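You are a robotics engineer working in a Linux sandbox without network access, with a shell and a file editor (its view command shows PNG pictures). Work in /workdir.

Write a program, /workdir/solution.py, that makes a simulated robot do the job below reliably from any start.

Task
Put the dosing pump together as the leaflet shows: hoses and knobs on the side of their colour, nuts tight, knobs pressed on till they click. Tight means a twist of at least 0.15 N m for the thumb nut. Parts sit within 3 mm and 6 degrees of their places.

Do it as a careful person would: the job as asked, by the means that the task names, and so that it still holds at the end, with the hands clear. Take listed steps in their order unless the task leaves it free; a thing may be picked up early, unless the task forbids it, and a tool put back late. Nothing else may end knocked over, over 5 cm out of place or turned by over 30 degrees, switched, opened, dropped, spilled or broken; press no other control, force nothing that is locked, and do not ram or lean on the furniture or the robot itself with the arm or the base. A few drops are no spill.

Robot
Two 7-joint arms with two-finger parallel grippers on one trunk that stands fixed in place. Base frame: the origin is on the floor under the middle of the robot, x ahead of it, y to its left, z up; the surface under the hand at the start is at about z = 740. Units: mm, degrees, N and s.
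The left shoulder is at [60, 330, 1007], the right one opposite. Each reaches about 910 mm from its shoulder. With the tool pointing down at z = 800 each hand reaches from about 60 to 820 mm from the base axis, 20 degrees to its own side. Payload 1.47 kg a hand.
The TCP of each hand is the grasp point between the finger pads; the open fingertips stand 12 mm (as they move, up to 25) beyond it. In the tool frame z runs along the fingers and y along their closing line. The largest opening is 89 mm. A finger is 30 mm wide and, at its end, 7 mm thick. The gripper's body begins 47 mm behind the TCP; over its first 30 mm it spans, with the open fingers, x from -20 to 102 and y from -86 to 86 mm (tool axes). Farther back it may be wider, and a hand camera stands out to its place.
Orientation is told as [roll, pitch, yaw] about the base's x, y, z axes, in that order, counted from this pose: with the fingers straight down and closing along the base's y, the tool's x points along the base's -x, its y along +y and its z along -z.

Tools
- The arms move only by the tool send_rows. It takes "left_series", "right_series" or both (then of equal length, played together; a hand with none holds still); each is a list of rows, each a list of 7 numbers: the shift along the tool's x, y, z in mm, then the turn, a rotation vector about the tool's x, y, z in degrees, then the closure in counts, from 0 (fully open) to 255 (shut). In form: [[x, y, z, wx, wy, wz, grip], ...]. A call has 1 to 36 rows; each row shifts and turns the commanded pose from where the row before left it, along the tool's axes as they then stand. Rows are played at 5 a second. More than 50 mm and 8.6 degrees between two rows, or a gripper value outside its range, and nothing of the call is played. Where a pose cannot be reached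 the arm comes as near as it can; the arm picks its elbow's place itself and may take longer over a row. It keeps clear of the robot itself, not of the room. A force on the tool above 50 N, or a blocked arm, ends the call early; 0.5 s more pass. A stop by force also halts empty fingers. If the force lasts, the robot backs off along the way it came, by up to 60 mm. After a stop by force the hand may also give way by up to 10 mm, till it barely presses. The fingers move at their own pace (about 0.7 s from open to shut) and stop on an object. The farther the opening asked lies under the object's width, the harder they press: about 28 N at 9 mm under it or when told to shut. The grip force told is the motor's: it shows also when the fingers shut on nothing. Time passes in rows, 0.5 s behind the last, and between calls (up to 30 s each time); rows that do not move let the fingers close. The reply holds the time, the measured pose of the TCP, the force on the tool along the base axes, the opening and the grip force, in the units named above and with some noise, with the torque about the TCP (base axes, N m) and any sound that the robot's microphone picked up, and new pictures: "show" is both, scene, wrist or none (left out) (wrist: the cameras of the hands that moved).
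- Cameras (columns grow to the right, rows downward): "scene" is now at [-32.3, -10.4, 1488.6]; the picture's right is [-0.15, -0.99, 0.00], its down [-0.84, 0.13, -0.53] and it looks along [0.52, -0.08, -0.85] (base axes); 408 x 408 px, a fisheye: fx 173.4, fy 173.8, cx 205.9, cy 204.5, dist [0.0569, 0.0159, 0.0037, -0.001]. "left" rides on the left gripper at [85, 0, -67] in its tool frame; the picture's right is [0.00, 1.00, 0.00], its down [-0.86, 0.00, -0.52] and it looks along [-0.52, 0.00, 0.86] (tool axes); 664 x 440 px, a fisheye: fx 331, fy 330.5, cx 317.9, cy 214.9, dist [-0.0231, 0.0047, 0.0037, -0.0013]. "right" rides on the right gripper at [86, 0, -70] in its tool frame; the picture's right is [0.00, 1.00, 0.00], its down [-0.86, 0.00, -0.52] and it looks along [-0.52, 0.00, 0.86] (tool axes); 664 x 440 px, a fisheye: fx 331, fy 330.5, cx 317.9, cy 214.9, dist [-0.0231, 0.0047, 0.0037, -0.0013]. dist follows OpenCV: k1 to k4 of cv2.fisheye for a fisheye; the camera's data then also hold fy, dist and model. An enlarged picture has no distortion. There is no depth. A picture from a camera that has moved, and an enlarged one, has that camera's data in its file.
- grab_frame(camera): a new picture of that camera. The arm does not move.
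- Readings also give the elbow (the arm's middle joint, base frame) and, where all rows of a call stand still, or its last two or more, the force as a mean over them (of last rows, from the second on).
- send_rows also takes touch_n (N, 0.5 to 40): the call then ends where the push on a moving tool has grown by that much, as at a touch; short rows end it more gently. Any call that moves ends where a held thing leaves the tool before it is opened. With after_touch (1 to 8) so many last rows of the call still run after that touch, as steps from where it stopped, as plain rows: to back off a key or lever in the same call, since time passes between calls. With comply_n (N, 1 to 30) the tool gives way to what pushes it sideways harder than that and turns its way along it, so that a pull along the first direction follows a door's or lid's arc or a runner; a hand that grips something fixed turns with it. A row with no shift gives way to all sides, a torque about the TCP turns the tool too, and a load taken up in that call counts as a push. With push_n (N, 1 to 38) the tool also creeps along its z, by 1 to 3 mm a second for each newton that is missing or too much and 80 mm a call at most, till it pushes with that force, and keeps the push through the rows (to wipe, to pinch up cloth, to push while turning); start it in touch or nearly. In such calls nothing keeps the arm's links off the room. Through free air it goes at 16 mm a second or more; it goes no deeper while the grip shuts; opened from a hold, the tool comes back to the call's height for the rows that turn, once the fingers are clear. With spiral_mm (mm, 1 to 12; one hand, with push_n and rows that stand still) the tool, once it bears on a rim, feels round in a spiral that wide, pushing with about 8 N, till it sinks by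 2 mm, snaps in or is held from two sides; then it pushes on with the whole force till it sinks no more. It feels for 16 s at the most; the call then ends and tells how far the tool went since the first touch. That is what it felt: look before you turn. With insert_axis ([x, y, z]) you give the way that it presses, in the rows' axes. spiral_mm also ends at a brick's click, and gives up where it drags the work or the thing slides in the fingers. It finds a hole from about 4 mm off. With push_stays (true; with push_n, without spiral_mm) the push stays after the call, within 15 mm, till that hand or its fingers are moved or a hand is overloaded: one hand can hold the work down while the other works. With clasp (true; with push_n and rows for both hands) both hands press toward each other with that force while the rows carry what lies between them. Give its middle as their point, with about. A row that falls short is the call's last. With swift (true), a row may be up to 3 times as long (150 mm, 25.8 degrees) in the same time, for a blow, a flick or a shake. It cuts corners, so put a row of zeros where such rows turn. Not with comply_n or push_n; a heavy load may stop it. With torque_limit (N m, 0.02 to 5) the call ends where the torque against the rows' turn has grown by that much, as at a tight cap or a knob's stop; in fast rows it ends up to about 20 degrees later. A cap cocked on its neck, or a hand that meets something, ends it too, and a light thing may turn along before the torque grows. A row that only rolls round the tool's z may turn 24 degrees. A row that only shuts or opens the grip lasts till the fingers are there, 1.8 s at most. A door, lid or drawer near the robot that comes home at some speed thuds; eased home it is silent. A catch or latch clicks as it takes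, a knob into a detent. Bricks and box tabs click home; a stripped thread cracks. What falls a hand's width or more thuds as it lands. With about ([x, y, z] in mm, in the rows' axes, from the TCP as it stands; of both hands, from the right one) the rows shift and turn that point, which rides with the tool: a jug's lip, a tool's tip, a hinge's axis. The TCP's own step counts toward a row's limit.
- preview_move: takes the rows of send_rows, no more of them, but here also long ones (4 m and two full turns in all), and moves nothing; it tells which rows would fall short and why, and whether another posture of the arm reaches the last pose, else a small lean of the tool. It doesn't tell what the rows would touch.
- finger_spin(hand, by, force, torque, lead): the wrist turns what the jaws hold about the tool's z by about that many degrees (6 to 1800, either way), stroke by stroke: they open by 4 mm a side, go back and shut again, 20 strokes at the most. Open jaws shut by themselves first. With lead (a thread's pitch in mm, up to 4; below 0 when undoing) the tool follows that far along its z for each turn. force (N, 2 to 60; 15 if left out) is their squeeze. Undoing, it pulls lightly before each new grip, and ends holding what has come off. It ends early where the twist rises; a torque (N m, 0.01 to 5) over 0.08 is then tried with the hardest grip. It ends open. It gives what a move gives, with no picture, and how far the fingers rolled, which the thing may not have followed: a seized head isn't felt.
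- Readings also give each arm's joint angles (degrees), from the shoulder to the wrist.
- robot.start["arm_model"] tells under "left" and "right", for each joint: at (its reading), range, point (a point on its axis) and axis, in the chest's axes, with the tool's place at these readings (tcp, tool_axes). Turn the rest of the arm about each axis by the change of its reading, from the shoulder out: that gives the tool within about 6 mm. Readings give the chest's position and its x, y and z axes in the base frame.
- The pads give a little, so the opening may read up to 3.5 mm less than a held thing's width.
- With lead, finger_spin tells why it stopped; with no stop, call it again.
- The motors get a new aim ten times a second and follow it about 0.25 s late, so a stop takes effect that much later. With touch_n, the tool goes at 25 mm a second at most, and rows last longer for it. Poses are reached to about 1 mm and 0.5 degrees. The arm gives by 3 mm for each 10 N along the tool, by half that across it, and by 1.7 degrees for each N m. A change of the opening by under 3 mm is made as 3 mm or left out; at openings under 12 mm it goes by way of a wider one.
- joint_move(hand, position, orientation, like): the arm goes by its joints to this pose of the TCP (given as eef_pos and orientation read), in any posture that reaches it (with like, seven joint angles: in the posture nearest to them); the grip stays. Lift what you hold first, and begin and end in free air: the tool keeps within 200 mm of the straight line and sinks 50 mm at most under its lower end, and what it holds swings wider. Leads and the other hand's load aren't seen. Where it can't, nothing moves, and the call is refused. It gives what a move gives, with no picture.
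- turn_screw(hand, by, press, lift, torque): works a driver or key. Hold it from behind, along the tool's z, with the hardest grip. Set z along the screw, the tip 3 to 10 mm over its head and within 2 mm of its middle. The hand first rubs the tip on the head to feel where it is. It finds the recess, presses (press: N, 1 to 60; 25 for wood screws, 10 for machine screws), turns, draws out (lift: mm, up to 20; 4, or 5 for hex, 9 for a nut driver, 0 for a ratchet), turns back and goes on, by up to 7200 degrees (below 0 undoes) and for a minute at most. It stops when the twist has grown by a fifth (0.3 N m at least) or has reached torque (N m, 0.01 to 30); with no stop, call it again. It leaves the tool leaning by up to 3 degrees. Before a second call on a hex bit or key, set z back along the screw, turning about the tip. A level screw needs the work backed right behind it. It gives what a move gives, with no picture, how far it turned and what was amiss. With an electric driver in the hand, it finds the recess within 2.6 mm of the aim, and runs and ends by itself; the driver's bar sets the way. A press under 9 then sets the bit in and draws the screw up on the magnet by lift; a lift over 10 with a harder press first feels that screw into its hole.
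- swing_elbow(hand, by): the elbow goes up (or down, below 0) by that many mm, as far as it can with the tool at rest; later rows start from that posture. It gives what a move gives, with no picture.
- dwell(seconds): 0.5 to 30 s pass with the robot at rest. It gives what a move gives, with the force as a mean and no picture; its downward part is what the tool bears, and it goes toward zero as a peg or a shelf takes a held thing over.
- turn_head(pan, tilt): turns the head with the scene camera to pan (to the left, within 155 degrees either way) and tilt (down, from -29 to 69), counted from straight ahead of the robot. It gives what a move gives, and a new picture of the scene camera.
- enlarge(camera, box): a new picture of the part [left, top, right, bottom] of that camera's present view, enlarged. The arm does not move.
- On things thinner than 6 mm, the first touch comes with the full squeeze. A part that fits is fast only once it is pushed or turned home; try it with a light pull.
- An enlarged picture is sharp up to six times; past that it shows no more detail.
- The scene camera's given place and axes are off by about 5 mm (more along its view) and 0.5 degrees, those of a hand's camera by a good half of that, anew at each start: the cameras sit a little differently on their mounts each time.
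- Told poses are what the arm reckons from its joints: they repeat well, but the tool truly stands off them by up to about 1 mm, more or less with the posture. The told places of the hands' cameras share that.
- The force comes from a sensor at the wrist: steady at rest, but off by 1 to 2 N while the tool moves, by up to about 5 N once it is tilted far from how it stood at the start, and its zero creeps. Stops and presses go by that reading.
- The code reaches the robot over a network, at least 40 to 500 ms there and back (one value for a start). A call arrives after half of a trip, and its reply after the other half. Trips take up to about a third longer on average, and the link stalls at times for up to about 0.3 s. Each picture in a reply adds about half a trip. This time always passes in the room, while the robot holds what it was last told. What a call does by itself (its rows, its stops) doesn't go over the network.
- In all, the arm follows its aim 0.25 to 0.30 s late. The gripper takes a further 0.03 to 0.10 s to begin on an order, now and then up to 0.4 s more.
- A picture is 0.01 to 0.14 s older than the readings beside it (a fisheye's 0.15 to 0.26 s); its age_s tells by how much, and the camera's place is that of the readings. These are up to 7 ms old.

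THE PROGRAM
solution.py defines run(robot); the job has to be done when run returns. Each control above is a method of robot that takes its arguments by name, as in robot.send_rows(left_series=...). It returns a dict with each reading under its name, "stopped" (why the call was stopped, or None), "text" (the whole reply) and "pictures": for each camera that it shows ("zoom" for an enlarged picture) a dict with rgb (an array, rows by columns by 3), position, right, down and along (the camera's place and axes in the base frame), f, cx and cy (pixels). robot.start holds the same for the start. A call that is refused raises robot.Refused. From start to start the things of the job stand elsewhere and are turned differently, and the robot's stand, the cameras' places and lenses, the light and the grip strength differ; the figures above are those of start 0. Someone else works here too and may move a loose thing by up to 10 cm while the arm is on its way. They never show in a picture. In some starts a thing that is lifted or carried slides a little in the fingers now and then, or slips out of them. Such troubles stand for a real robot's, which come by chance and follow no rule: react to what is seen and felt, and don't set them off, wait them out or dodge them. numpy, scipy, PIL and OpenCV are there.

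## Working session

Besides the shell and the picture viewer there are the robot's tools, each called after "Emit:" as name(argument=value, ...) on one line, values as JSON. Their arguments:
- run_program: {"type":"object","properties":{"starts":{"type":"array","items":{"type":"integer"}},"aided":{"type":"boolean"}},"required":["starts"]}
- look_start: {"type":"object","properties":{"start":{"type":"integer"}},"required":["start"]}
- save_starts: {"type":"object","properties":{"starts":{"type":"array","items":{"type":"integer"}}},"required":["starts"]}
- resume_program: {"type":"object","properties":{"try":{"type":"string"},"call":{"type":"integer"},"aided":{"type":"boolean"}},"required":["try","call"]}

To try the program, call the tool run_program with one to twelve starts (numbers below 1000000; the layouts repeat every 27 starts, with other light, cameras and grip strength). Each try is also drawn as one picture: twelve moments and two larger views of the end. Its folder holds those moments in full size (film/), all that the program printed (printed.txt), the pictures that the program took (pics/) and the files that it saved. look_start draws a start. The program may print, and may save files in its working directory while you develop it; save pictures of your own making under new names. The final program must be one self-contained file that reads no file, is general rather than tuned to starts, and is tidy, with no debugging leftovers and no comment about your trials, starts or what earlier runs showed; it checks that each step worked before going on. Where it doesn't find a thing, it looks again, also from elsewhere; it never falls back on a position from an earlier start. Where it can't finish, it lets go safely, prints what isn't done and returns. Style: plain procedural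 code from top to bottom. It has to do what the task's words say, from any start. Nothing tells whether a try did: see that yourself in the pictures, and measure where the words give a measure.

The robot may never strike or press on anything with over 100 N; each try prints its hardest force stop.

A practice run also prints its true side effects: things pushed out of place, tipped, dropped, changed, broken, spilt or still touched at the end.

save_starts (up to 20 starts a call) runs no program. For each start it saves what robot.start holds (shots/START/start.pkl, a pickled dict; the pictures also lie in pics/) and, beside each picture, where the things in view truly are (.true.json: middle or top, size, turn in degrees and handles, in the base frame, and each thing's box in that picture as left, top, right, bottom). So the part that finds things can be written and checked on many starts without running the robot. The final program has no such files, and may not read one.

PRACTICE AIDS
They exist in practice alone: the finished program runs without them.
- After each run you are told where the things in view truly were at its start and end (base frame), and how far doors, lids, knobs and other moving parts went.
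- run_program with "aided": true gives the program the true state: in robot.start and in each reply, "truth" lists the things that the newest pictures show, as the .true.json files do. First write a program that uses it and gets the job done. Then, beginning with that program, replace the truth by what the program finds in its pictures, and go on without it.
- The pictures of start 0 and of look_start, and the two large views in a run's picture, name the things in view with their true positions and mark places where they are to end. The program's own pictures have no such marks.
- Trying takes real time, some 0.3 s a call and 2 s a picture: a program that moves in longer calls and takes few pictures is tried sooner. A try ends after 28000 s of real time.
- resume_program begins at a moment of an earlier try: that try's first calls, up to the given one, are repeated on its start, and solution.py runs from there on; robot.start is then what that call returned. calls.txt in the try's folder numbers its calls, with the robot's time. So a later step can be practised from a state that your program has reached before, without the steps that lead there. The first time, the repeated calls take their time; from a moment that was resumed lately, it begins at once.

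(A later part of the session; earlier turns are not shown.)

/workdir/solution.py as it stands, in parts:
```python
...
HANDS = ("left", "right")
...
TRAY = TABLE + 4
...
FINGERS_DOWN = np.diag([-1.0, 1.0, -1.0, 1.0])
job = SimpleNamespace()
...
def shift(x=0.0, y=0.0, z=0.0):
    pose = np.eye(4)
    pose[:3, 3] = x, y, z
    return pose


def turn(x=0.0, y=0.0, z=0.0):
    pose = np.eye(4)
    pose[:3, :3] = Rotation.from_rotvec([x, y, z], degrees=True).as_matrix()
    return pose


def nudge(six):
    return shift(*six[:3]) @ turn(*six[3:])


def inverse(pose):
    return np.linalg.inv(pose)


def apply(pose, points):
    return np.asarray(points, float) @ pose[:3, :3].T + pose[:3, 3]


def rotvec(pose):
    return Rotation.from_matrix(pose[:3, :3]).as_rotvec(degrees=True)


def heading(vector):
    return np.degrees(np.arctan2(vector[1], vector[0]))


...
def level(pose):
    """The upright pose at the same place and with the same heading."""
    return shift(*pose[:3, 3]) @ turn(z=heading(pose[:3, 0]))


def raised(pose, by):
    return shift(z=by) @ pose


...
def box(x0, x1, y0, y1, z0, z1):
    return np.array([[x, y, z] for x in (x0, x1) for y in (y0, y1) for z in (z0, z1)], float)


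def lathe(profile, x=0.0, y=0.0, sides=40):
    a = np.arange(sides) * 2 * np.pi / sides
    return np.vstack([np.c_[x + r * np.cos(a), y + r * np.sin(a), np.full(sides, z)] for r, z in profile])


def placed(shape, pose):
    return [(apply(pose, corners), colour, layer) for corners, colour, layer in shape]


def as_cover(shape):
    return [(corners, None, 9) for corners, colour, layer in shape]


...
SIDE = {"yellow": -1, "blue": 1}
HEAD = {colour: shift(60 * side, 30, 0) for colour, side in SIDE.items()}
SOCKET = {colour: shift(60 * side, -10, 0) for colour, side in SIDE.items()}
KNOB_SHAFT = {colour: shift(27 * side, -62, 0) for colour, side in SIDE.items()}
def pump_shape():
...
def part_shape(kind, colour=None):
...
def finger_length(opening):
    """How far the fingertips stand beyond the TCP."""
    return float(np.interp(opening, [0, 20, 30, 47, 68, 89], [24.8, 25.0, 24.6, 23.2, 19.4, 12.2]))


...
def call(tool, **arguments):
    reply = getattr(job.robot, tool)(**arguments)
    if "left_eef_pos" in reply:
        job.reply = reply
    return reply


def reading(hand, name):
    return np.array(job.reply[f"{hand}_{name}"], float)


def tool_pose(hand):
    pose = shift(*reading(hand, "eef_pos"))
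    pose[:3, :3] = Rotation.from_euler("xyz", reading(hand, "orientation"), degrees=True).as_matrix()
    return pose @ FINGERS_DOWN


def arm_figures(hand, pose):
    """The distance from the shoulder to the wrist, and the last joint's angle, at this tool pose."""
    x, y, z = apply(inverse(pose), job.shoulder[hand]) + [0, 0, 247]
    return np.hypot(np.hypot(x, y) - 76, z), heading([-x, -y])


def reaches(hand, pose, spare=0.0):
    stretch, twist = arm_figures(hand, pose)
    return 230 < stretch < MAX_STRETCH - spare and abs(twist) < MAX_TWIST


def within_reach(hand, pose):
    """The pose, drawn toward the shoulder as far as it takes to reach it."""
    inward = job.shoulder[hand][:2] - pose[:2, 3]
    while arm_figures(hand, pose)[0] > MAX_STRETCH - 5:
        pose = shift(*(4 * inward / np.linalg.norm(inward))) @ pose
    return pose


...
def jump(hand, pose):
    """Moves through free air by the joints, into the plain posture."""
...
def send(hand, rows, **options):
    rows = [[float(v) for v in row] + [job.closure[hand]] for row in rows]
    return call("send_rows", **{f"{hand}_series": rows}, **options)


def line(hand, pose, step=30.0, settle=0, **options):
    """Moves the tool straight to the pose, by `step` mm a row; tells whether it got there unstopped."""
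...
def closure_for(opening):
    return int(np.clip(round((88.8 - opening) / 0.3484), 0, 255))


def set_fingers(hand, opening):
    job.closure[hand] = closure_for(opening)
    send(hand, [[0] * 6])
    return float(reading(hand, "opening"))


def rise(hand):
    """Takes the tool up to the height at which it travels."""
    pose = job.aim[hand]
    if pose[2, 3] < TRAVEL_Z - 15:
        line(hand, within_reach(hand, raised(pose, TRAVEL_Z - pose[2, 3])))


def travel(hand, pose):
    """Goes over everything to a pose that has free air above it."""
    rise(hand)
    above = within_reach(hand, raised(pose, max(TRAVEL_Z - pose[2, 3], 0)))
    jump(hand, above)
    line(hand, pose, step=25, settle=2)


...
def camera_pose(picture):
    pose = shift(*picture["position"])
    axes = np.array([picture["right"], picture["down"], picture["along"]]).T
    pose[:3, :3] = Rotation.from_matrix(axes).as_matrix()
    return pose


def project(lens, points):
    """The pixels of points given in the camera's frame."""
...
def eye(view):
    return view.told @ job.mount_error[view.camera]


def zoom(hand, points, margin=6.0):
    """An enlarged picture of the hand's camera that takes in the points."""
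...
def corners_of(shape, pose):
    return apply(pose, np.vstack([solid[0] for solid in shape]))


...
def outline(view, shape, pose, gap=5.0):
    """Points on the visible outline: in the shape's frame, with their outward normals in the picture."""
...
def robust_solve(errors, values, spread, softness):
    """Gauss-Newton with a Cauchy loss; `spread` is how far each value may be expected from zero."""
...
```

```bash
cd /workdir; cat > src/f_plan.py <<'E'
# ---------------------------------------------------------------- choosing a grip

ALL_ROUND = range(0, 360, 20)
# width: between the pads; tip: the fingertips' height on the part; entry: how far above its seat
# the part first meets what takes it; spins: turns that leave the part looking the same.
KINDS = {
    "rotor": SimpleNamespace(width=18, tip=10, entry=52, spins=(0, 180), headings=(0, 180), tilts=(0, 10, 20)),
    "roller": SimpleNamespace(width=15, tip=9, entry=21, spins=ALL_ROUND, headings=(0, 180), tilts=(0, 10)),
    "hose": SimpleNamespace(width=12, tip=11, entry=6, spins=(0,), headings=(0, 90, 180, 270), tilts=(0, 8, 16)),
    "cover": SimpleNamespace(width=20, tip=31.5, entry=25, spins=(0,), headings=ALL_ROUND, tilts=(0, 8, 16)),
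    "nut": SimpleNamespace(width=24, tip=3, entry=10, spins=ALL_ROUND, headings=ALL_ROUND, tilts=(0,)),
    "knob": SimpleNamespace(width=22, tip=5, entry=11, spins=ALL_ROUND, headings=ALL_ROUND, tilts=(0, 10, 20)),
}


def grips(kind):
    """The ways to hold a part: (cost, the tool's pose in the part's frame, the width between the pads)."""
    spec = KINDS[kind]
    for angle in spec.headings:
        for tilt in spec.tilts:
            by_ends = kind == "hose" and angle % 180 == 90
            width = 65 if by_ends else spec.width
            # A roller is held near the fingers' edge, so that they pass the rotor's hub.
            aside = -8.5 if kind == "roller" else 0
            cost = tilt / 5 + 2 * by_ends + (kind == "roller" and angle == 180)
            height = spec.tip + 10 * np.sin(np.radians(tilt))
            yield cost, (shift(aside, 0, height) @ turn(z=angle) @ turn(y=tilt)
                         @ shift(z=finger_length(width)) @ FINGERS_DOWN), width


def obstacles(but):
    """Points on the pump and on the loose parts that the hand has to miss."""
    deck = [[x, y, 0] for x in np.linspace(-115, 115, 12) for y in np.linspace(-80, 80, 9)]
    heads = [apply(HEAD[colour], lathe([(12, 55), (39, 30)], sides=12)) for colour in SIDE]
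    points = [apply(job.pump, np.vstack([deck, *heads]))]
    points += [corners_of(part.shape, part.pose)[::5] for part in job.loose if part is not but]
    return np.vstack(points)


def clearance(tool, opening, points):
    """The least gap between the points and the space that the hand sweeps on its way in."""
    x, y, z = apply(inverse(tool), points).T
    tip = finger_length(opening)
    gaps = [np.maximum.reduce([x0 - x, x - x1, np.abs(y) - half, z - depth]) for x0, x1, half, depth in (
        (-15, 15, opening / 2 + 9, tip), (-15, 15, opening / 2 + 45, tip - 30), (-40, 105, 60, -47))]
    return float(np.min(gaps))


def choose_grip(part, goal, hands=HANDS):
    """The easiest way to take the part and to hold it at the goal, or None."""
    spec, points, best = KINDS[part.kind], obstacles(part), None
    for hand in hands:
        for cost, grip, width in grips(part.kind):
            if not reaches(hand, raised(goal, spec.entry + 15) @ grip):
                continue
            stretch, twist = arm_figures(hand, goal @ grip)
            cost += (twist / 100) ** 2 + max(stretch - 600, 0) / 15
            for spin in spec.spins:
                tool = part.pose @ turn(z=spin) @ grip
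                stretch, twist = arm_figures(hand, tool)
                total = cost + (twist / 100) ** 2 + max(stretch - 600, 0) / 15
                if reaches(hand, tool) and (best is None or total < best.cost):
                    gap = clearance(tool, width + 14, points)
                    total += max(8 - gap, 0)
                    if gap > 0 and (best is None or total < best.cost):
                        best = SimpleNamespace(cost=total, hand=hand, grip=grip, spin=spin, width=width)
    return best


E
cat > src/g_steps.py <<'E'
# ---------------------------------------------------------------- measuring

def outward_pose(hand, place, twist=0.0):
    """The tool pointing down at the place, its camera on the side away from the shoulder."""
    return shift(*place) @ turn(z=heading(np.array(place) - job.shoulder[hand]) + 180 + twist) @ FINGERS_DOWN


def park(hand):
    if not job.parked[hand]:
        rise(hand)
        jump(hand, outward_pose(hand, job.shoulder[hand] + [300, 170 if hand == "left" else -170, -10]))
        job.parked[hand] = True


def take_turn(hand):
    """Gets the other arm out of the way."""
    park("left" if hand == "right" else "right")
    job.parked[hand] = False


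def calibrate(hand):
    """Finds how the hand's camera really sits, from views of the pump with the hand turned."""
    take_turn(hand)
    middle = within_reach(hand, outward_pose(hand, [*job.pump[:2, 3], 900]))[:3, 3]
    inward = (job.shoulder[hand] - middle) * [1, 1, 0]
    tools, pumps = [], []
    for back, twist in ((0, -120), (0, 0), (0, 120), (60, 40)):
        jump(hand, outward_pose(hand, middle + back * inward / np.linalg.norm(inward), twist))
        call("dwell", seconds=0.5)
        view = zoom(hand, corners_of(job.pump_shape, job.pump))
        pump, _ = fit(view, job.pump_shape, job.pump, [5, 5, 5, 0.3, 0.3, 2], 8)
        pump, share = fit(view, job.pump_shape, pump, [5, 5, 5, 1, 1, 2], 1)
        if share > 0.5:
            tools.append(view.tool)
            pumps.append(pump)

    def errors(values):
        offs = [inverse(job.pump @ nudge(values[6:])) @ tool @ nudge(values[:6]) @ inverse(tool) @ pump
                for tool, pump in zip(tools, pumps)]
        return np.concatenate([np.r_[off[:3, 3] / 0.15, rotvec(off) / 0.1] for off in offs])

    values = np.zeros(12)
    for softness in (100, 3):
        values = robust_solve(errors, values, np.array([3, 3, 3, 0.3, 0.3, 0.3, 20, 20, 0.3, 0.1, 0.1, 5]), softness)
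    job.mount_error[hand] = inverse(job.mount[hand]) @ nudge(values[:6]) @ job.mount[hand] @ job.mount_error[hand]
    job.pump = level(job.pump @ nudge(values[6:] * [1, 1, 0, 0, 0, 1]))
    note("calib", hand, np.round(values, 2), np.abs(errors(values)).max())


def fitted_covers():
    """What the parts already on the pump hide of it, in the pump's frame."""
    shape = []
    for part in job.fitted:
        shape += as_cover(placed([solid for solid in part.shape if solid[1] != "clear"], part.seat))
    return shape


def sight_pump(hand, around, covers=()):
    """Measures the pump near a place on it."""
    view = zoom(hand, apply(job.pump @ around, box(-40, 40, -50, 40, 0, 25)))
    view.covers += covers
    shape = job.pump_shape + fitted_covers()
    pump, share = fit(view, shape, job.pump, [3, 3, 1, 0.15, 0.15, 1.5], 3, around)
    note("pump", np.round((inverse(job.pump @ around) @ pump @ around)[:3, 3], 2), np.round(rotvec(inverse(job.pump) @ pump), 2), share)
    job.pump = level(pump @ around @ shift(z=25)) @ shift(z=-25) @ inverse(around)
    return view


def sight_held(hand, part, hold):
    """Measures how the part sits in the fingers."""
    view = zoom(hand, corners_of(part.shape, tool_pose(hand) @ hold))
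    pose, share = fit(view, part.shape, view.tool @ hold, [2, 0.5, 2, 0.2, 2, 0.2], 2, inverse(hold) @ shift(z=18))
    change = inverse(view.tool @ hold) @ pose
    note("held", part.kind, np.round((inverse(view.tool) @ pose)[:3, 3] - hold[:3, 3], 2), np.round(rotvec(change), 2), share)
    return inverse(view.tool) @ pose


# ---------------------------------------------------------------- handling

def pick(part, way):
    hand = way.hand
    take_turn(hand)
    job.closure[hand] = closure_for(way.width + 14)
    part.pose = part.pose @ turn(z=way.spin)
    tool = part.pose @ way.grip
    above = raised(tool @ shift(x=-45), 0)
    above[2, 3] = 900
    rise(hand)
    jump(hand, within_reach(hand, above))
    send(hand, [[0] * 6])
    view = zoom(hand, corners_of(part.shape, part.pose))
    spin = 5 if len(KINDS[part.kind].spins) < 3 else 0
    pose, share = fit(view, part.shape, part.pose, [5, 5, 0.3, 0, 0, spin], 4)
    note("part", part.kind, np.round(pose[:3, 3], 1), np.round(rotvec(pose), 1), share)
    part.pose = pose
    tool = pose @ way.grip
    line(hand, within_reach(hand, raised(tool, 895 - tool[2, 3])))
    line(hand, within_reach(hand, raised(tool, 30)), step=25)
    line(hand, tool, step=5, touch_n=6)
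    send(hand, [[0] * 6])
    hold = inverse(tool_pose(hand)) @ pose
    hold = shift(y=-hold[1, 3]) @ hold
    opening = set_fingers(hand, 0)
    note("grip", opening, reading(hand, "gripper_force"), reading(hand, "wrist_force"))
    line(hand, within_reach(hand, raised(tool, 30)), step=15)
    job.loose.remove(part)
    return hold


def bring(hand, part, hold, seat, around):
    """Carries the part over its seat and lines it up."""
    spec = KINDS[part.kind]
    travel(hand, within_reach(hand, raised(job.pump @ seat, spec.entry + 15) @ inverse(hold)))
    sight_held(hand, part, hold)
    sight_pump(hand, around, as_cover(placed([s for s in part.shape if s[1] != "clear"], tool_pose(hand) @ hold)))
    line(hand, raised(job.pump @ seat, spec.entry + 3) @ inverse(hold), step=5, settle=1)
    return hold


def height_over(hand, hold, seat):
    return (inverse(job.pump @ seat) @ tool_pose(hand) @ hold)[2, 3]


def lower(hand, hold, seat, height, force=8.0, step=2.0):
    done = line(hand, raised(job.pump @ seat, height) @ inverse(hold), step=step, touch_n=force)
    note("lower", height, done, np.round((inverse(job.pump @ seat) @ tool_pose(hand) @ hold)[:3, 3], 2), reading(hand, "wrist_force"), reading(hand, "wrist_torque"), [l for l in job.reply["text"].split("\n") if "sound" in l or "heard" in l])
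    return done


def let_go(hand, width):
    set_fingers(hand, width + 8)
    pose = job.aim[hand]
    line(hand, within_reach(hand, raised(pose, 20)), step=10)
    rise(hand)


def check_seat(hand, part, around):
    tool = job.aim[hand].copy()
    tool[:3, 3] = (job.pump @ part.seat)[:3, 3]
    tool = tool @ shift(x=-25)
    tool[2, 3] = 895
    line(hand, within_reach(hand, tool), settle=2)
    view = sight_pump(hand, around, as_cover(placed([s for s in part.shape if s[1] != "clear"], job.pump @ part.seat)))
    view.covers = []
    spin = 5 if len(KINDS[part.kind].spins) < 3 else 0
    pose, share = fit(view, part.shape, job.pump @ part.seat, [1, 1, 3, 1, 1, spin], 3)
    off = inverse(job.pump @ part.seat) @ pose
    note("seat", part.kind, np.round(off[:3, 3], 2), np.round(rotvec(off), 2), share)
    if part.kind == "rotor":
        part.seat = level(inverse(job.pump) @ pose)


def install(part, seat, around):
    way = choose_grip(part, job.pump @ seat)
    note("== install", part.kind, part.colour, way.hand, way.spin, np.round(rotvec(way.grip @ FINGERS_DOWN)), round(way.cost, 1))
    hand = way.hand
    hold = pick(part, way)
    hold = bring(hand, part, hold, seat, around)
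    if part.kind == "rotor":
        lower(hand, hold, seat, 44)
        lower(hand, hold, seat, 12)
        lower(hand, hold, seat, -3, step=1.5)
    elif part.kind == "nut":
        lower(hand, hold, seat, 0, force=4, step=1)
        for _ in range(4):
            reply = call("finger_spin", hand=hand, by=1800, force=15, torque=0.2, lead=1.0)
            note(reply["text"].split("\n")[-3:], reply["stopped"], height_over(hand, hold, seat), reading(hand, "opening"))
            if height_over(hand, hold, seat) < 1 or reply["stopped"]:
                break
        job.aim[hand] = tool_pose(hand)
    elif part.kind == "knob":
        lower(hand, hold, seat, 0, step=1)
        lower(hand, hold, seat, -10, force=30, step=1)
    else:
        lower(hand, hold, seat, -3, step=1.5)
    let_go(hand, way.width)
    part.seat = seat
    check_seat(hand, part, around)
    job.fitted.append(part)


E
cat > dev/hooks.py <<'E'
# ---- dev hooks
import pickle, os
_n=[0]
def note(*a): print(f"[{job.reply['clock']:.0f}]",*[(round(float(x),2) if isinstance(x,(float,np.floating)) else x) for x in a])
np.set_printoptions(suppress=True,linewidth=200)
_fit=fit
FITS=[]
def fit(view,shape,guess,spread,reach=3.0,frame=np.eye(4)):
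    pose,share=_fit(view,shape,guess,spread,reach,frame)
    im=np.clip(view.rgb*min(3,200/np.percentile(view.rgb,97)),0,255).astype(np.uint8).copy()
    for pts,n,c in outline(view,shape,pose):
        for p in project(view.lens,apply(inverse(eye(view))@pose,pts)): cv2.circle(im,tuple((p*16).astype(int)),14,(0,255,0),-1,cv2.LINE_AA,4)
    cv2.putText(im,f"{job.reply['clock']:.0f}s {share:.2f}",(5,655),0,.7,(255,255,0),2)
    os.makedirs('fits',exist_ok=True); cv2.imwrite(f'fit_{_n[0]:03d}.jpg',im[...,::-1]); _n[0]+=1
    return pose,share
E
cat > dev/e6.py <<'E'
def begin(robot):
    job.robot=robot; job.reply=robot.start
    job.lens=robot.start['pictures']
    job.shoulder={h:np.array(robot.start['chest position'])+np.array(robot.start['arm_model'][h]['point'][0])@np.array(robot.start['chest axes']) for h in HANDS}
    job.aim={h:tool_pose(h) for h in HANDS}
    job.closure={h:0 for h in HANDS}
    job.parked={h:False for h in HANDS}
    job.mount={h:inverse(tool_pose(h))@camera_pose(job.lens[h]) for h in HANDS}
    job.mount_error={c:np.eye(4) for c in job.lens}
    job.balance={c:np.ones(3,np.float32) for c in job.lens}
    job.pump_shape=pump_shape(); job.fitted=[]; job.loose=[]
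def from_truth(truth):
    for t in truth:
        n=t['name']; T=shift(*t['centre'][:2],TRAY)@turn(z=t['yaw'])
        if n=='dosing pump': job.pump=shift(*t['centre'])@turn(z=t['yaw'])
        for k in KINDS:
            if k in n:
                c=n.split()[0] if k in('hose','knob') else None
                T=T@shift(y={'hose':-27,'cover':-5}.get(k,0))
                job.loose.append(SimpleNamespace(kind=k,colour=c,shape=part_shape(k,c),pose=T,seat=None))
def run(robot):
    begin(robot); from_truth(robot.start['truth'])
    def near(kind,c,seat):
        return min((p for p in job.loose if p.kind==kind and p.colour==c),key=lambda p:getattr(choose_grip(p,job.pump@seat),'cost',99))
    for h in HANDS: park(h)
    calibrate('right')
    c='blue'
    r=near('rotor',None,HEAD[c]); r=[p for p in job.loose if p.kind=='rotor' and p.pose[1,3]<0][0]
    job.loose=[p for p in job.loose if p.pose[1,3]<0]
    install(r,HEAD[c],HEAD[c])
    for a in (0,180):
        s=r.seat@turn(z=a)@shift(-14,0,3); install(near('roller',None,s),s,HEAD[c])
    install(near('hose',c,SOCKET[c]),SOCKET[c],HEAD[c])
    install(near('cover',None,HEAD[c]),HEAD[c],HEAD[c])
    s=HEAD[c]@shift(z=42); install(near('nut',None,s),s,HEAD[c])
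    install(near('knob',c,KNOB_SHAFT[c]),KNOB_SHAFT[c],KNOB_SHAFT[c]@shift(y=30))
    print(job.reply['text'])
E
cat src/[a-y]_*.py dev/hooks.py dev/e6.py > solution.py
```

```text
(no output)
```

Emit:
run_program(starts=[5], aided=true)

```text
start 5: the program ran to its end; ended at 427 s after 174 calls; force stops 0; side effects: none; picture: runs/010_start5/film.png
truly, at the start (base frame, mm): dosing pump middle [544.0, -37.0, 792.0], turned -6.0 degrees; pump rotor middle [513.0, 230.0, 756.0], turned -92.0 degrees; pump roller middle [495.0, 295.0, 753.0], turned -92.0 degrees; pump roller middle [545.0, 294.0, 753.0], turned -92.0 degrees; yellow pump hose middle [630.0, 241.0, 755.0], turned -92.0 degrees; pump cover middle [637.0, 356.0, 765.0], turned -92.0 degrees; pump rotor middle [515.0, -200.0, 756.0], turned -90.0 degrees; pump roller middle [495.0, -265.0, 753.0], turned -90.0 degrees; pump roller middle [545.0, -265.0, 753.0], turned -90.0 degrees; blue pump hose middle [632.0, -215.0, 755.0], turned -90.0 degrees; pump cover middle [635.0, -330.0, 765.0], turned -90.0 degrees; thumb nut middle [501.0, 345.0, 750.0], turned -92.0 degrees; yellow speed knob middle [538.0, 394.0, 753.0], turned -92.0 degrees; thumb nut middle [500.0, -315.0, 750.0], turned -90.0 degrees; blue speed knob middle [535.0, -365.0, 753.0], turned -90.0 degrees; brown rinse aid tray middle [580.0, -275.0, 746.0], turned -90.0 degrees
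truly, at the end (base frame, mm): dosing pump middle [544.0, -37.0, 792.0], turned -6.0 degrees; pump rotor middle [513.0, 230.0, 756.0], turned -92.0 degrees; pump roller middle [495.0, 295.0, 753.0], turned -92.0 degrees; pump roller middle [545.0, 294.0, 753.0], turned -92.0 degrees; yellow pump hose middle [630.0, 241.0, 755.0], turned -92.0 degrees; pump cover middle [637.0, 356.0, 765.0], turned -92.0 degrees; pump rotor middle [607.0, -13.0, 804.0], turned 174.0 degrees; pump roller middle [593.0, -11.0, 804.0], turned -128.0 degrees; pump roller middle [621.0, -14.0, 804.0], turned -107.0 degrees; blue pump hose middle [606.0, -25.0, 803.0], turned -6.0 degrees; pump cover middle [607.0, -9.0, 813.0], turned -6.0 degrees; thumb nut middle [501.0, 345.0, 750.0], turned -92.0 degrees; yellow speed knob middle [538.0, 394.0, 753.0], turned -92.0 degrees; thumb nut middle [607.0, -13.0, 840.0], turned -83.0 degrees; blue speed knob middle [565.0, -101.0, 802.0], turned -44.0 degrees; brown rinse aid tray middle [580.0, -275.0, 746.0], turned -90.0 degrees
 -0.04] 0.58
[188] pump [ 0.04 -2.24 -0.9 ] [-0.32  0.23 -1.42] 0.42
[196] lower -3 False [1.47 2.11 3.57] [ 3.3  2.4 -0.2] [ 0.13 -0.12  0.01] []
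[202] pump [1.55 0.75 2.06] [ 0.71  0.48 -0.33] 0.51
[202] seat cover [-1.53  0.48  3.68] [-3.72  2.42 -0.51] 0.59
[202] == install nut None right 60 [  -0.   -0. -140.] 0.0
[207] part nut [ 499.8 -314.8  743.8] [  0.   0. -30.] 0.46
[215] grip 24.5 25.4 [-0.2 -0.4  0.1]
[222] held nut [-1.51  0.29  1.79] [-0.11  0.15  0.01] 0.82
[222] pump [0.24 1.77 0.87] [-0.02  0.02  0.77] 0.63
[228] lower 0 False [-0.19 -0.17  5.67] [-0.6 -0.9  0.3] [ 0.06 -0.02  0.02] []
[291] ['head pan, tilt: [10.5, 45.5]', 'fingers rolled: 1080.0', 'strokes: 7'] None 2.57 37.4
[351] ['head pan, tilt: [10.5, 45.5]', 'fingers rolled: 890.0', 'strokes: 6'] None 1.37 37.4
[384] ['fingers rolled: 183.0', 'strokes: 4', 'stopped: the twist at the wrist rose to the torque asked for'] the twist at the wrist rose to the torque asked for 1.18 37.4
[389] pump [-0.2   0.17 -0.21] [0.   0.01 0.09] 0.6
[389] seat nut [ 0.28  0.26 -0.13] [-0.58 -0.23 -0.  ] 0.58
[389] == install knob blue right 40 [  -0.   -0. -140.] 0.0
[394] part knob [ 535.2 -364.7  743.8] [  0.   0. -50.] 0.16
[402] grip 21.7 25.4 [ 0.1 -0.5 -0.5]
[411] held knob [-4.9   0.23  4.82] [-0.66  0.71  0.  ] 0.83
[411] pump [0.3  0.42 0.4 ] [ 0.03 -0.04  0.02] 0.87
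[417] lower 0 True [0.77 0.05 0.55] [-0.7 -1.   1.6] [ 0.11 -0.05 -0.01] []
[420] lower -10 True [ 0.9   0.41 -0.55] [-5.4 -3.5 15.1] [ 0.07  0.08 -0.01] []
[427] pump [-0.18  0.37 -0.36] [ 0.06  0.04 -0.05] 0.9
[427] seat knob [-2.07 -1.46 -5.98] [-0.77  0.86  0.  ] 0.95
clock: 427.0
left_eef_pos: [359.8, 500.2, 996.6]
left_orientation: [0.2, 0.2, -150.7]
left_wrist_force: [0.1, 0.4, 0.0]
left_mean force: [0.03, 0.28, -0.07]
left_wrist_torque: [-0.05, 0.02, -0.02]
left_opening: 88.9
left_gripper_force: 0.1
left_joint angles: [-28.4, -25.7, -1.2, 136.7, -0.3, 68.8, 0.0]
left_elbow: [-11.0, 293.1, 1294.1]
right_eef_pos: [543.9, -115.5, 895.6]
right_orientation: [0.0, 0.0, -146.2]
right_wrist_force: [-0.1, -0.8, -0.8]
right_mean force: [-0.01, -0.84, -1.12]
right_wrist_torque: [0.13, -0.02, 0.0]
right_opening: 29.7
right_gripper_force: 0.0
right_joint angles: [22.9, 15.4, 1.0, 109.7, -0.3, 54.9, -9.7]
right_elbow: [178.1, -278.9, 1275.9]
right joints allow a turn about the tool's z of: [190.0, -170.0]
chest position: [-0.1, 0.1, 1007.1]
chest axes: [[1.0, 0.0, 0.0], [0.0, 1.0, 0.0], [0.0, 0.0, 1.0]]
head pan, tilt: [10.5, 45.5]
```

```bash
cd /workdir; d=$(ls -d runs/* | tail -1); cat $d/printed.txt | cut -c1-330; ls $d | tr '\n' ' '
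```

```text
[28] calib right [ 2.55  2.14 -2.68  0.02 -0.35 -0.01 -0.05  0.36 -0.03 -0.06  0.01 -0.23] 3.25
[28] == install rotor None right 180 [  0.   0. 180.] 0.7
[33] part rotor [ 514.9 -199.4  743.7] [ 0.  0. 90.] 0.88
[42] grip 17.8 24.8 [ 0.  -0.1  0.1]
[49] held rotor [-0.6   0.37  0.11] [ 0.01  0.02 -0.02] 0.63
[49] pump [-0.1  -0.34  0.12] [-0.1   0.05  0.01] 0.9
[54] lower 44 True [ 0.38  0.21 44.5 ] [ 0.1 -0.1 -0.1] [ 0.01 -0.03  0.01] []
[58] lower 12 True [ 0.5   0.03 12.  ] [ 0.4 -0.1 -0.3] [ 0.02 -0.02  0.  ] []
[61] lower -3 True [ 0.75  0.21 -0.6 ] [-0.7 -0.7  3.4] [0.05 0.02 0.01] []
[67] pump [-0.03  0.2  -0.23] [ 0.02  0.14 -0.01] 0.86
[67] seat rotor [-0.9   0.22 -1.4 ] [-0.2  -0.1  -0.51] 0.7
[67] == install roller None right 100 [  0.   0. 180.] 1.1
[72] part roller [ 494.7 -264.7  744.2] [ 0.  0. 10.] 0.99
[80] grip 14.7 24.5 [ 0.  -0.1  0. ]
[88] held roller [ 4.07  0.38 -5.65] [ 0.14  4.42 -0.04] 0.38
[88] pump [ 0.04 -0.15  0.13] [-0.02  0.12 -0.01] 0.91
[96] lower -3 True [0.63 0.78 1.61] [-2.3 -1.5  6.4] [-0.05  0.   -0.04] []
[102] pump [-0.19  0.12 -0.07] [ 0.04  0.2  -0.06] 0.79
[102] seat roller [0.53 0.83 2.08] [-0.18  0.25  0.  ] 0.65
[102] == install roller None right 280 [0. 0. 0.] 0.1
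[107] part roller [ 545.  -264.7  744.3] [  -0.   -0. -170.] 1.0
[115] grip 14.7 24.9 [ 0.2 -0.3  0.3]
[122] held roller [-0.27  0.28  0.66] [-0.13  0.01  0.02] 0.66
[122] pump [-0.2   0.18  0.01] [-0.09  0.13  0.06] 0.9
[129] lower -3 True [-0.67 -0.72  1.4 ] [-0.7 -1.   6. ] [-0.03  0.09  0.02] []
[136] pump [ 0.11 -0.09 -0.18] [ 0.05  0.11 -0.01] 0.85
[136] seat roller [-0.42 -0.86  2.12] [ 0.15 -0.27 -0.  ] 0.89
[136] == install hose blue right 0 [  0.   0. 180.] 1.1
[141] part hose [ 605.  -215.4  744.2] [ -0.  -0. -90.] 0.88
[149] grip 11.9 25.1 [-0.2 -0.2  0.3]
[156] held hose [ 7.05  0.9  -7.47] [ -0.13 -11.8   -0.62] 0.68
[156] pump [ 0.14 -0.06  0.17] [ 0.05  0.09 -0.04] 0.81
[162] lower -3 True [0.56 0.45 0.65] [-1.3 -1.6  4.7] [0.12 0.04 0.03] []
[168] pump [-1.96 -0.08 -1.75] [ 0.37 -0.24  0.99] 0.24
[168] seat hose [-1.77  1.39 -4.66] [ 0.4  -0.86 -0.98] 0.64
[168] == install cover None right 0 [  -0.   -0. -120.] 0.2
[172] part cover [ 630.3 -330.1  744.7] [ -0.  -0. -90.] 0.61
[180] grip 19.9 24.7 [-0.1 -0.3  0.2]
[188] held cover [-1.72  0.49  0.33] [-3.83  2.17 -0.04] 0.58
[188] pump [ 0.04 -2.24 -0.9 ] [-0.32  0.23 -1.42] 0.42
[196] lower -3 False [1.47 2.11 3.57] [ 3.3  2.4 -0.2] [ 0.13 -0.12  0.01] []
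[202] pump [1.55 0.75 2.06] [ 0.71  0.48 -0.33] 0.51
[202] seat cover [-1.53  0.48  3.68] [-3.72  2.42 -0.51] 0.59
[202] == install nut None right 60 [  -0.   -0. -140.] 0.0
[207] part nut [ 499.8 -314.8  743.8] [  0.   0. -30.] 0.46
[215] grip 24.5 25.4 [-0.2 -0.4  0.1]
[222] held nut [-1.51  0.29  1.79] [-0.11  0.15  0.01] 0.82
[222] pump [0.24 1.77 0.87] [-0.02  0.02  0.77] 0.63
[228] lower 0 False [-0.19 -0.17  5.67] [-0.6 -0.9  0.3] [ 0.06 -0.02  0.02] []
[291] ['head pan, tilt: [10.5, 45.5]', 'fingers rolled: 1080.0', 'strokes: 7'] None 2.57 37.4
[351] ['head pan, tilt: [10.5, 45.5]', 'fingers rolled: 890.0', 'strokes: 6'] None 1.37 37.4
[384] ['fingers rolled: 183.0', 'strokes: 4', 'stopped: the twist at the wrist rose to the torque asked for'] the twist at the wrist rose to the torque asked for 1.18 37.4
[389] pump [-0.2   0.17 -0.21] [0.   0.01 0.09] 0.6
[389] seat nut [ 0.28  0.26 -0.13] [-0.58 -0.23 -0.  ] 0.58
[389] == install knob blue right 40 [  -0.   -0. -140.] 0.0
[394] part knob [ 535.2 -364.7  743.8] [  0.   0. -50.] 0.16
[402] grip 21.7 25.4 [ 0.1 -0.5 -0.5]
[411] held knob [-4.9   0.23  4.82] [-0.66  0.71  0.  ] 0.83
[411] pump [0.3  0.42 0.4 ] [ 0.03 -0.04  0.02] 0.87
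[417] lower 0 True [0.77 0.05 0.55] [-0.7 -1.   1.6] [ 0.11 -0.05 -0.01] []
[420] lower -10 True [ 0.9   0.41 -0.55] [-5.4 -3.5 15.1] [ 0.07  0.08 -0.01] []
[427] pump [-0.18  0.37 -0.36] [ 0.06  0.04 -0.05] 0.9
[427] seat knob [-2.07 -1.46 -5.98] [-0.77  0.86  0.  ] 0.95
clock: 427.0
left_eef_pos: [359.8, 500.2, 996.6]
left_orientation: [0.2, 0.2, -150.7]
left_wrist_force: [0.1, 0.4, 0.0]
left_mean force: [0.03, 0.28, -0.07]
left_wrist_torque: [-0.05, 0.02, -0.02]
left_opening: 88.9
left_gripper_force: 0.1
left_joint angles: [-28.4, -25.7, -1.2, 136.7, -0.3, 68.8, 0.0]
left_elbow: [-11.0, 293.1, 1294.1]
right_eef_pos: [543.9, -115.5, 895.6]
right_orientation: [0.0, 0.0, -146.2]
right_wrist_force: [-0.1, -0.8, -0.8]
right_mean force: [-0.01, -0.84, -1.12]
right_wrist_torque: [0.13, -0.02, 0.0]
right_opening: 29.7
right_gripper_force: 0.0
right_joint angles: [22.9, 15.4, 1.0, 109.7, -0.3, 54.9, -9.7]
right_elbow: [178.1, -278.9, 1275.9]
right joints allow a turn about the tool's z of: [190.0, -170.0]
chest position: [-0.1, 0.1, 1007.1]
chest axes: [[1.0, 0.0, 0.0], [0.0, 1.0, 0.0], [0.0, 0.0, 1.0]]
head pan, tilt: [10.5, 45.5]
calls.txt film film.png fit_000.jpg fit_001.jpg fit_002.jpg fit_003.jpg fit_004.jpg fit_005.jpg fit_006.jpg fit_007.jpg fit_008.jpg fit_009.jpg fit_010.jpg fit_011.jpg fit_012.jpg fit_013.jpg fit_014.jpg fit_015.jpg fit_016.jpg fit_017.jpg fit_018.jpg fit_019.jpg fit_020.jpg fit_021.jpg fit_022.jpg fit_023.jpg fit_024.jpg fit_025.jpg fit_026.jpg fit_027.jpg fit_028.jpg fit_029.jpg fit_030.jpg fit_031.jpg fit_032.jpg fit_033.jpg fit_034.jpg fit_035.jpg fit_036.jpg fit_037.jpg fit_038.jpg fit_039.jpg fit_040.jpg fit_041.jpg fit_042.jpg fits pics printed.txt solution.py 
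```

```bash
cd /workdir; ls; wc -l src/* dev/*; cat src/a_head.py src/b_shapes.py
```

```text
dev
pics
runs
shots
solution.py
src
start0
tab.py
v.png
   81 src/a_head.py
   86 src/b_shapes.py
  109 src/c_motion.py
  158 src/d_vision.py
   69 src/f_plan.py
  181 src/g_steps.py
   53 dev/base.py
   25 dev/c1.py
   11 dev/e1.py
   25 dev/e2.py
   25 dev/e3.py
   15 dev/e4.py
   26 dev/e5.py
   37 dev/e6.py
   37 dev/f1.py
   13 dev/f2.py
   31 dev/f3.py
   79 dev/fit0.py
   15 dev/hooks.py
   21 dev/lay.py
   14 dev/lib.py
   17 dev/mont.py
   20 dev/ortho.py
   16 dev/show.py
   15 dev/tops.py
   86 dev/x1.pkl
   98 dev/x2.pkl
 1363 total
"""Assembles the twin dosing pump: rotors, rollers, hoses, covers, thumb nuts, knobs.

Poses are 4 x 4 matrices in the base frame (mm). A part's frame has its origin in the middle of
its underside; the pump's frame has its origin in the middle of its deck, with x toward the blue
side and y toward the pump heads. Things are found by colour and then measured by fitting the
outline of their shape to enlarged pictures of the hand cameras.
"""
from types import SimpleNamespace

import cv2
import numpy as np
from scipy.ndimage import gaussian_filter1d, map_coordinates
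from scipy.spatial.transform import Rotation

HANDS = ("left", "right")
TABLE = 740.0
TRAY = TABLE + 4
DECK = TABLE + 52
TRAVEL_Z = 935.0
MAX_STRETCH = 640.0
MAX_TWIST = 160.0
FINGERS_DOWN = np.diag([-1.0, 1.0, -1.0, 1.0])

job = SimpleNamespace()


class Trouble(Exception):
    """A step did not work out; the text says how."""


# ---------------------------------------------------------------- poses

def shift(x=0.0, y=0.0, z=0.0):
    pose = np.eye(4)
    pose[:3, 3] = x, y, z
    return pose


def turn(x=0.0, y=0.0, z=0.0):
    pose = np.eye(4)
    pose[:3, :3] = Rotation.from_rotvec([x, y, z], degrees=True).as_matrix()
    return pose


def nudge(six):
    return shift(*six[:3]) @ turn(*six[3:])


def inverse(pose):
    return np.linalg.inv(pose)


def apply(pose, points):
    return np.asarray(points, float) @ pose[:3, :3].T + pose[:3, 3]


def rotvec(pose):
    return Rotation.from_matrix(pose[:3, :3]).as_rotvec(degrees=True)


def heading(vector):
    return np.degrees(np.arctan2(vector[1], vector[0]))


def wrap(angle):
    return (angle + 180.0) % 360.0 - 180.0


def lean(pose):
    return np.degrees(np.arccos(np.clip(pose[2, 2], -1, 1)))


def level(pose):
    """The upright pose at the same place and with the same heading."""
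    return shift(*pose[:3, 3]) @ turn(z=heading(pose[:3, 0]))


def raised(pose, by):
    return shift(z=by) @ pose


# ---------------------------------------------------------------- shapes
# A shape is a list of convex solids: (corners, colour, layer). A solid hides the outline of
# those on its own or a lower layer; one without a colour only hides.

def box(x0, x1, y0, y1, z0, z1):
    return np.array([[x, y, z] for x in (x0, x1) for y in (y0, y1) for z in (z0, z1)], float)


def lathe(profile, x=0.0, y=0.0, sides=40):
    a = np.arange(sides) * 2 * np.pi / sides
    return np.vstack([np.c_[x + r * np.cos(a), y + r * np.sin(a), np.full(sides, z)] for r, z in profile])


def placed(shape, pose):
    return [(apply(pose, corners), colour, layer) for corners, colour, layer in shape]


def as_cover(shape):
    return [(corners, None, 9) for corners, colour, layer in shape]


def head_shape(colour):
    shape = [(box(-34.4, 34.4, -48.4, -46.6, 0, 5.7), colour, 0), (box(-34.4, 34.4, -33.4, -31.6, 0, 5.7), colour, 0),
             (box(-34.4, -32.6, -48.4, -31.6, 0, 5.7), colour, 0), (box(32.6, 34.4, -48.4, -31.6, 0, 5.7), colour, 0),
             (box(-35, -32.1, -29.8, 0, 0, 9.5), "dark", 0), (box(32.1, 35, -29.8, 0, 0, 9.5), "dark", 0),
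             (box(-3, 3, -6, 6, 0, 18), None, 1), (lathe([(2.8, 20), (2.8, 51), (1.8, 52)], sides=16), "edge", 1)]
    arc = np.linspace(0, np.pi, 17)
    for pair in zip(arc, arc[1:]):
        corners = [[r * np.cos(a), r * np.sin(a), z] for r in (32.1, 35) for a in pair for z in (0, 9.5)]
        shape.append((np.array(corners), "dark", 0))
    return shape


SIDE = {"yellow": -1, "blue": 1}
HEAD = {colour: shift(60 * side, 30, 0) for colour, side in SIDE.items()}
SOCKET = {colour: shift(60 * side, -10, 0) for colour, side in SIDE.items()}
KNOB_SHAFT = {colour: shift(27 * side, -62, 0) for colour, side in SIDE.items()}


def pump_shape():
    shape = []
    for colour, side in SIDE.items():
        shape += placed(head_shape(colour), HEAD[colour])
        shape += placed([(lathe([(3, 0), (3, 9.8), (2, 10.8)], sides=16), "edge", 1)], KNOB_SHAFT[colour])
        shape.append((box(48 * side, 106 * side, -72, -56, 0, 0), colour, 0))
    return shape


def part_shape(kind, colour=None):
    if kind == "rotor":
        shape = [(lathe([(21.5, 0), (21.5, 3)], sides=64), "red", 0), (box(-6, 6, -9, 9, 3, 23.8), "red", 0),
                 (box(-3.4, 3.4, -6.4, 6.4, 23.8, 23.8), "dark", 1)]
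        for x in (-14, 14):
            shape += [(lathe([(2.5, 3), (2.5, 17)], x, sides=12), None, 0),
                      (lathe([(2.5, 17), (1.5, 18)], x, sides=20), "steel", 1)]
        return shape
    if kind == "roller":
        return [(lathe([(7.5, 0), (7.5, 17.4), (7, 17.9)]), "white", 0), (lathe([(2.95, 16.7)]), "dark", 1)]
    if kind == "hose":
        barbs = [(box(x - 4, x + 4, -20, -6, 8, 16), None, 0) for x in (-27, 27)]
        return [(box(-32.5, 32.5, -6, 6, 0, 24), colour, 0)] + barbs
    if kind == "cover":
        arc = np.linspace(0, np.pi, 33)
        rim = np.vstack([np.c_[38.5 * np.cos(arc), 38.5 * np.sin(arc)], [[-38.5, -29], [38.5, -29]]])
        plate = np.vstack([np.c_[rim, np.full(len(rim), z)] for z in (27.5, 29.5)])
        return [(plate, "clear", 0), (lathe([(10, 29.5), (10, 41.5), (9.5, 42)]), "black", 1)]
    if kind == "nut":
        return [(lathe([(12, 0), (12, 12.4), (11.5, 12.9)]), "black", 0), (lathe([(3.3, 12.4)]), "dark", 1)]
    return [(lathe([(11, 0), (11, 16.5), (9.5, 18)]), colour, 0)]


def finger_length(opening):
    """How far the fingertips stand beyond the TCP."""
    return float(np.interp(opening, [0, 20, 30, 47, 68, 89], [24.8, 25.0, 24.6, 23.2, 19.4, 12.2]))


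def finger_shape(opening):
    tip, half = finger_length(opening), opening / 2
    shape = [(box(-20, 32, -45, 45, -70, -47), None, 9)]
    for side in (-1, 1):
        pad = box(-15.5, 15.5, half * side, (half + 8) * side, tip - 30, tip)
        root = box(-15.5, 15.5, half * side, (half + 22) * side, tip - 60, tip - 30)
        shape.append((np.vstack([pad, root]), None, 9))
    return shape
```

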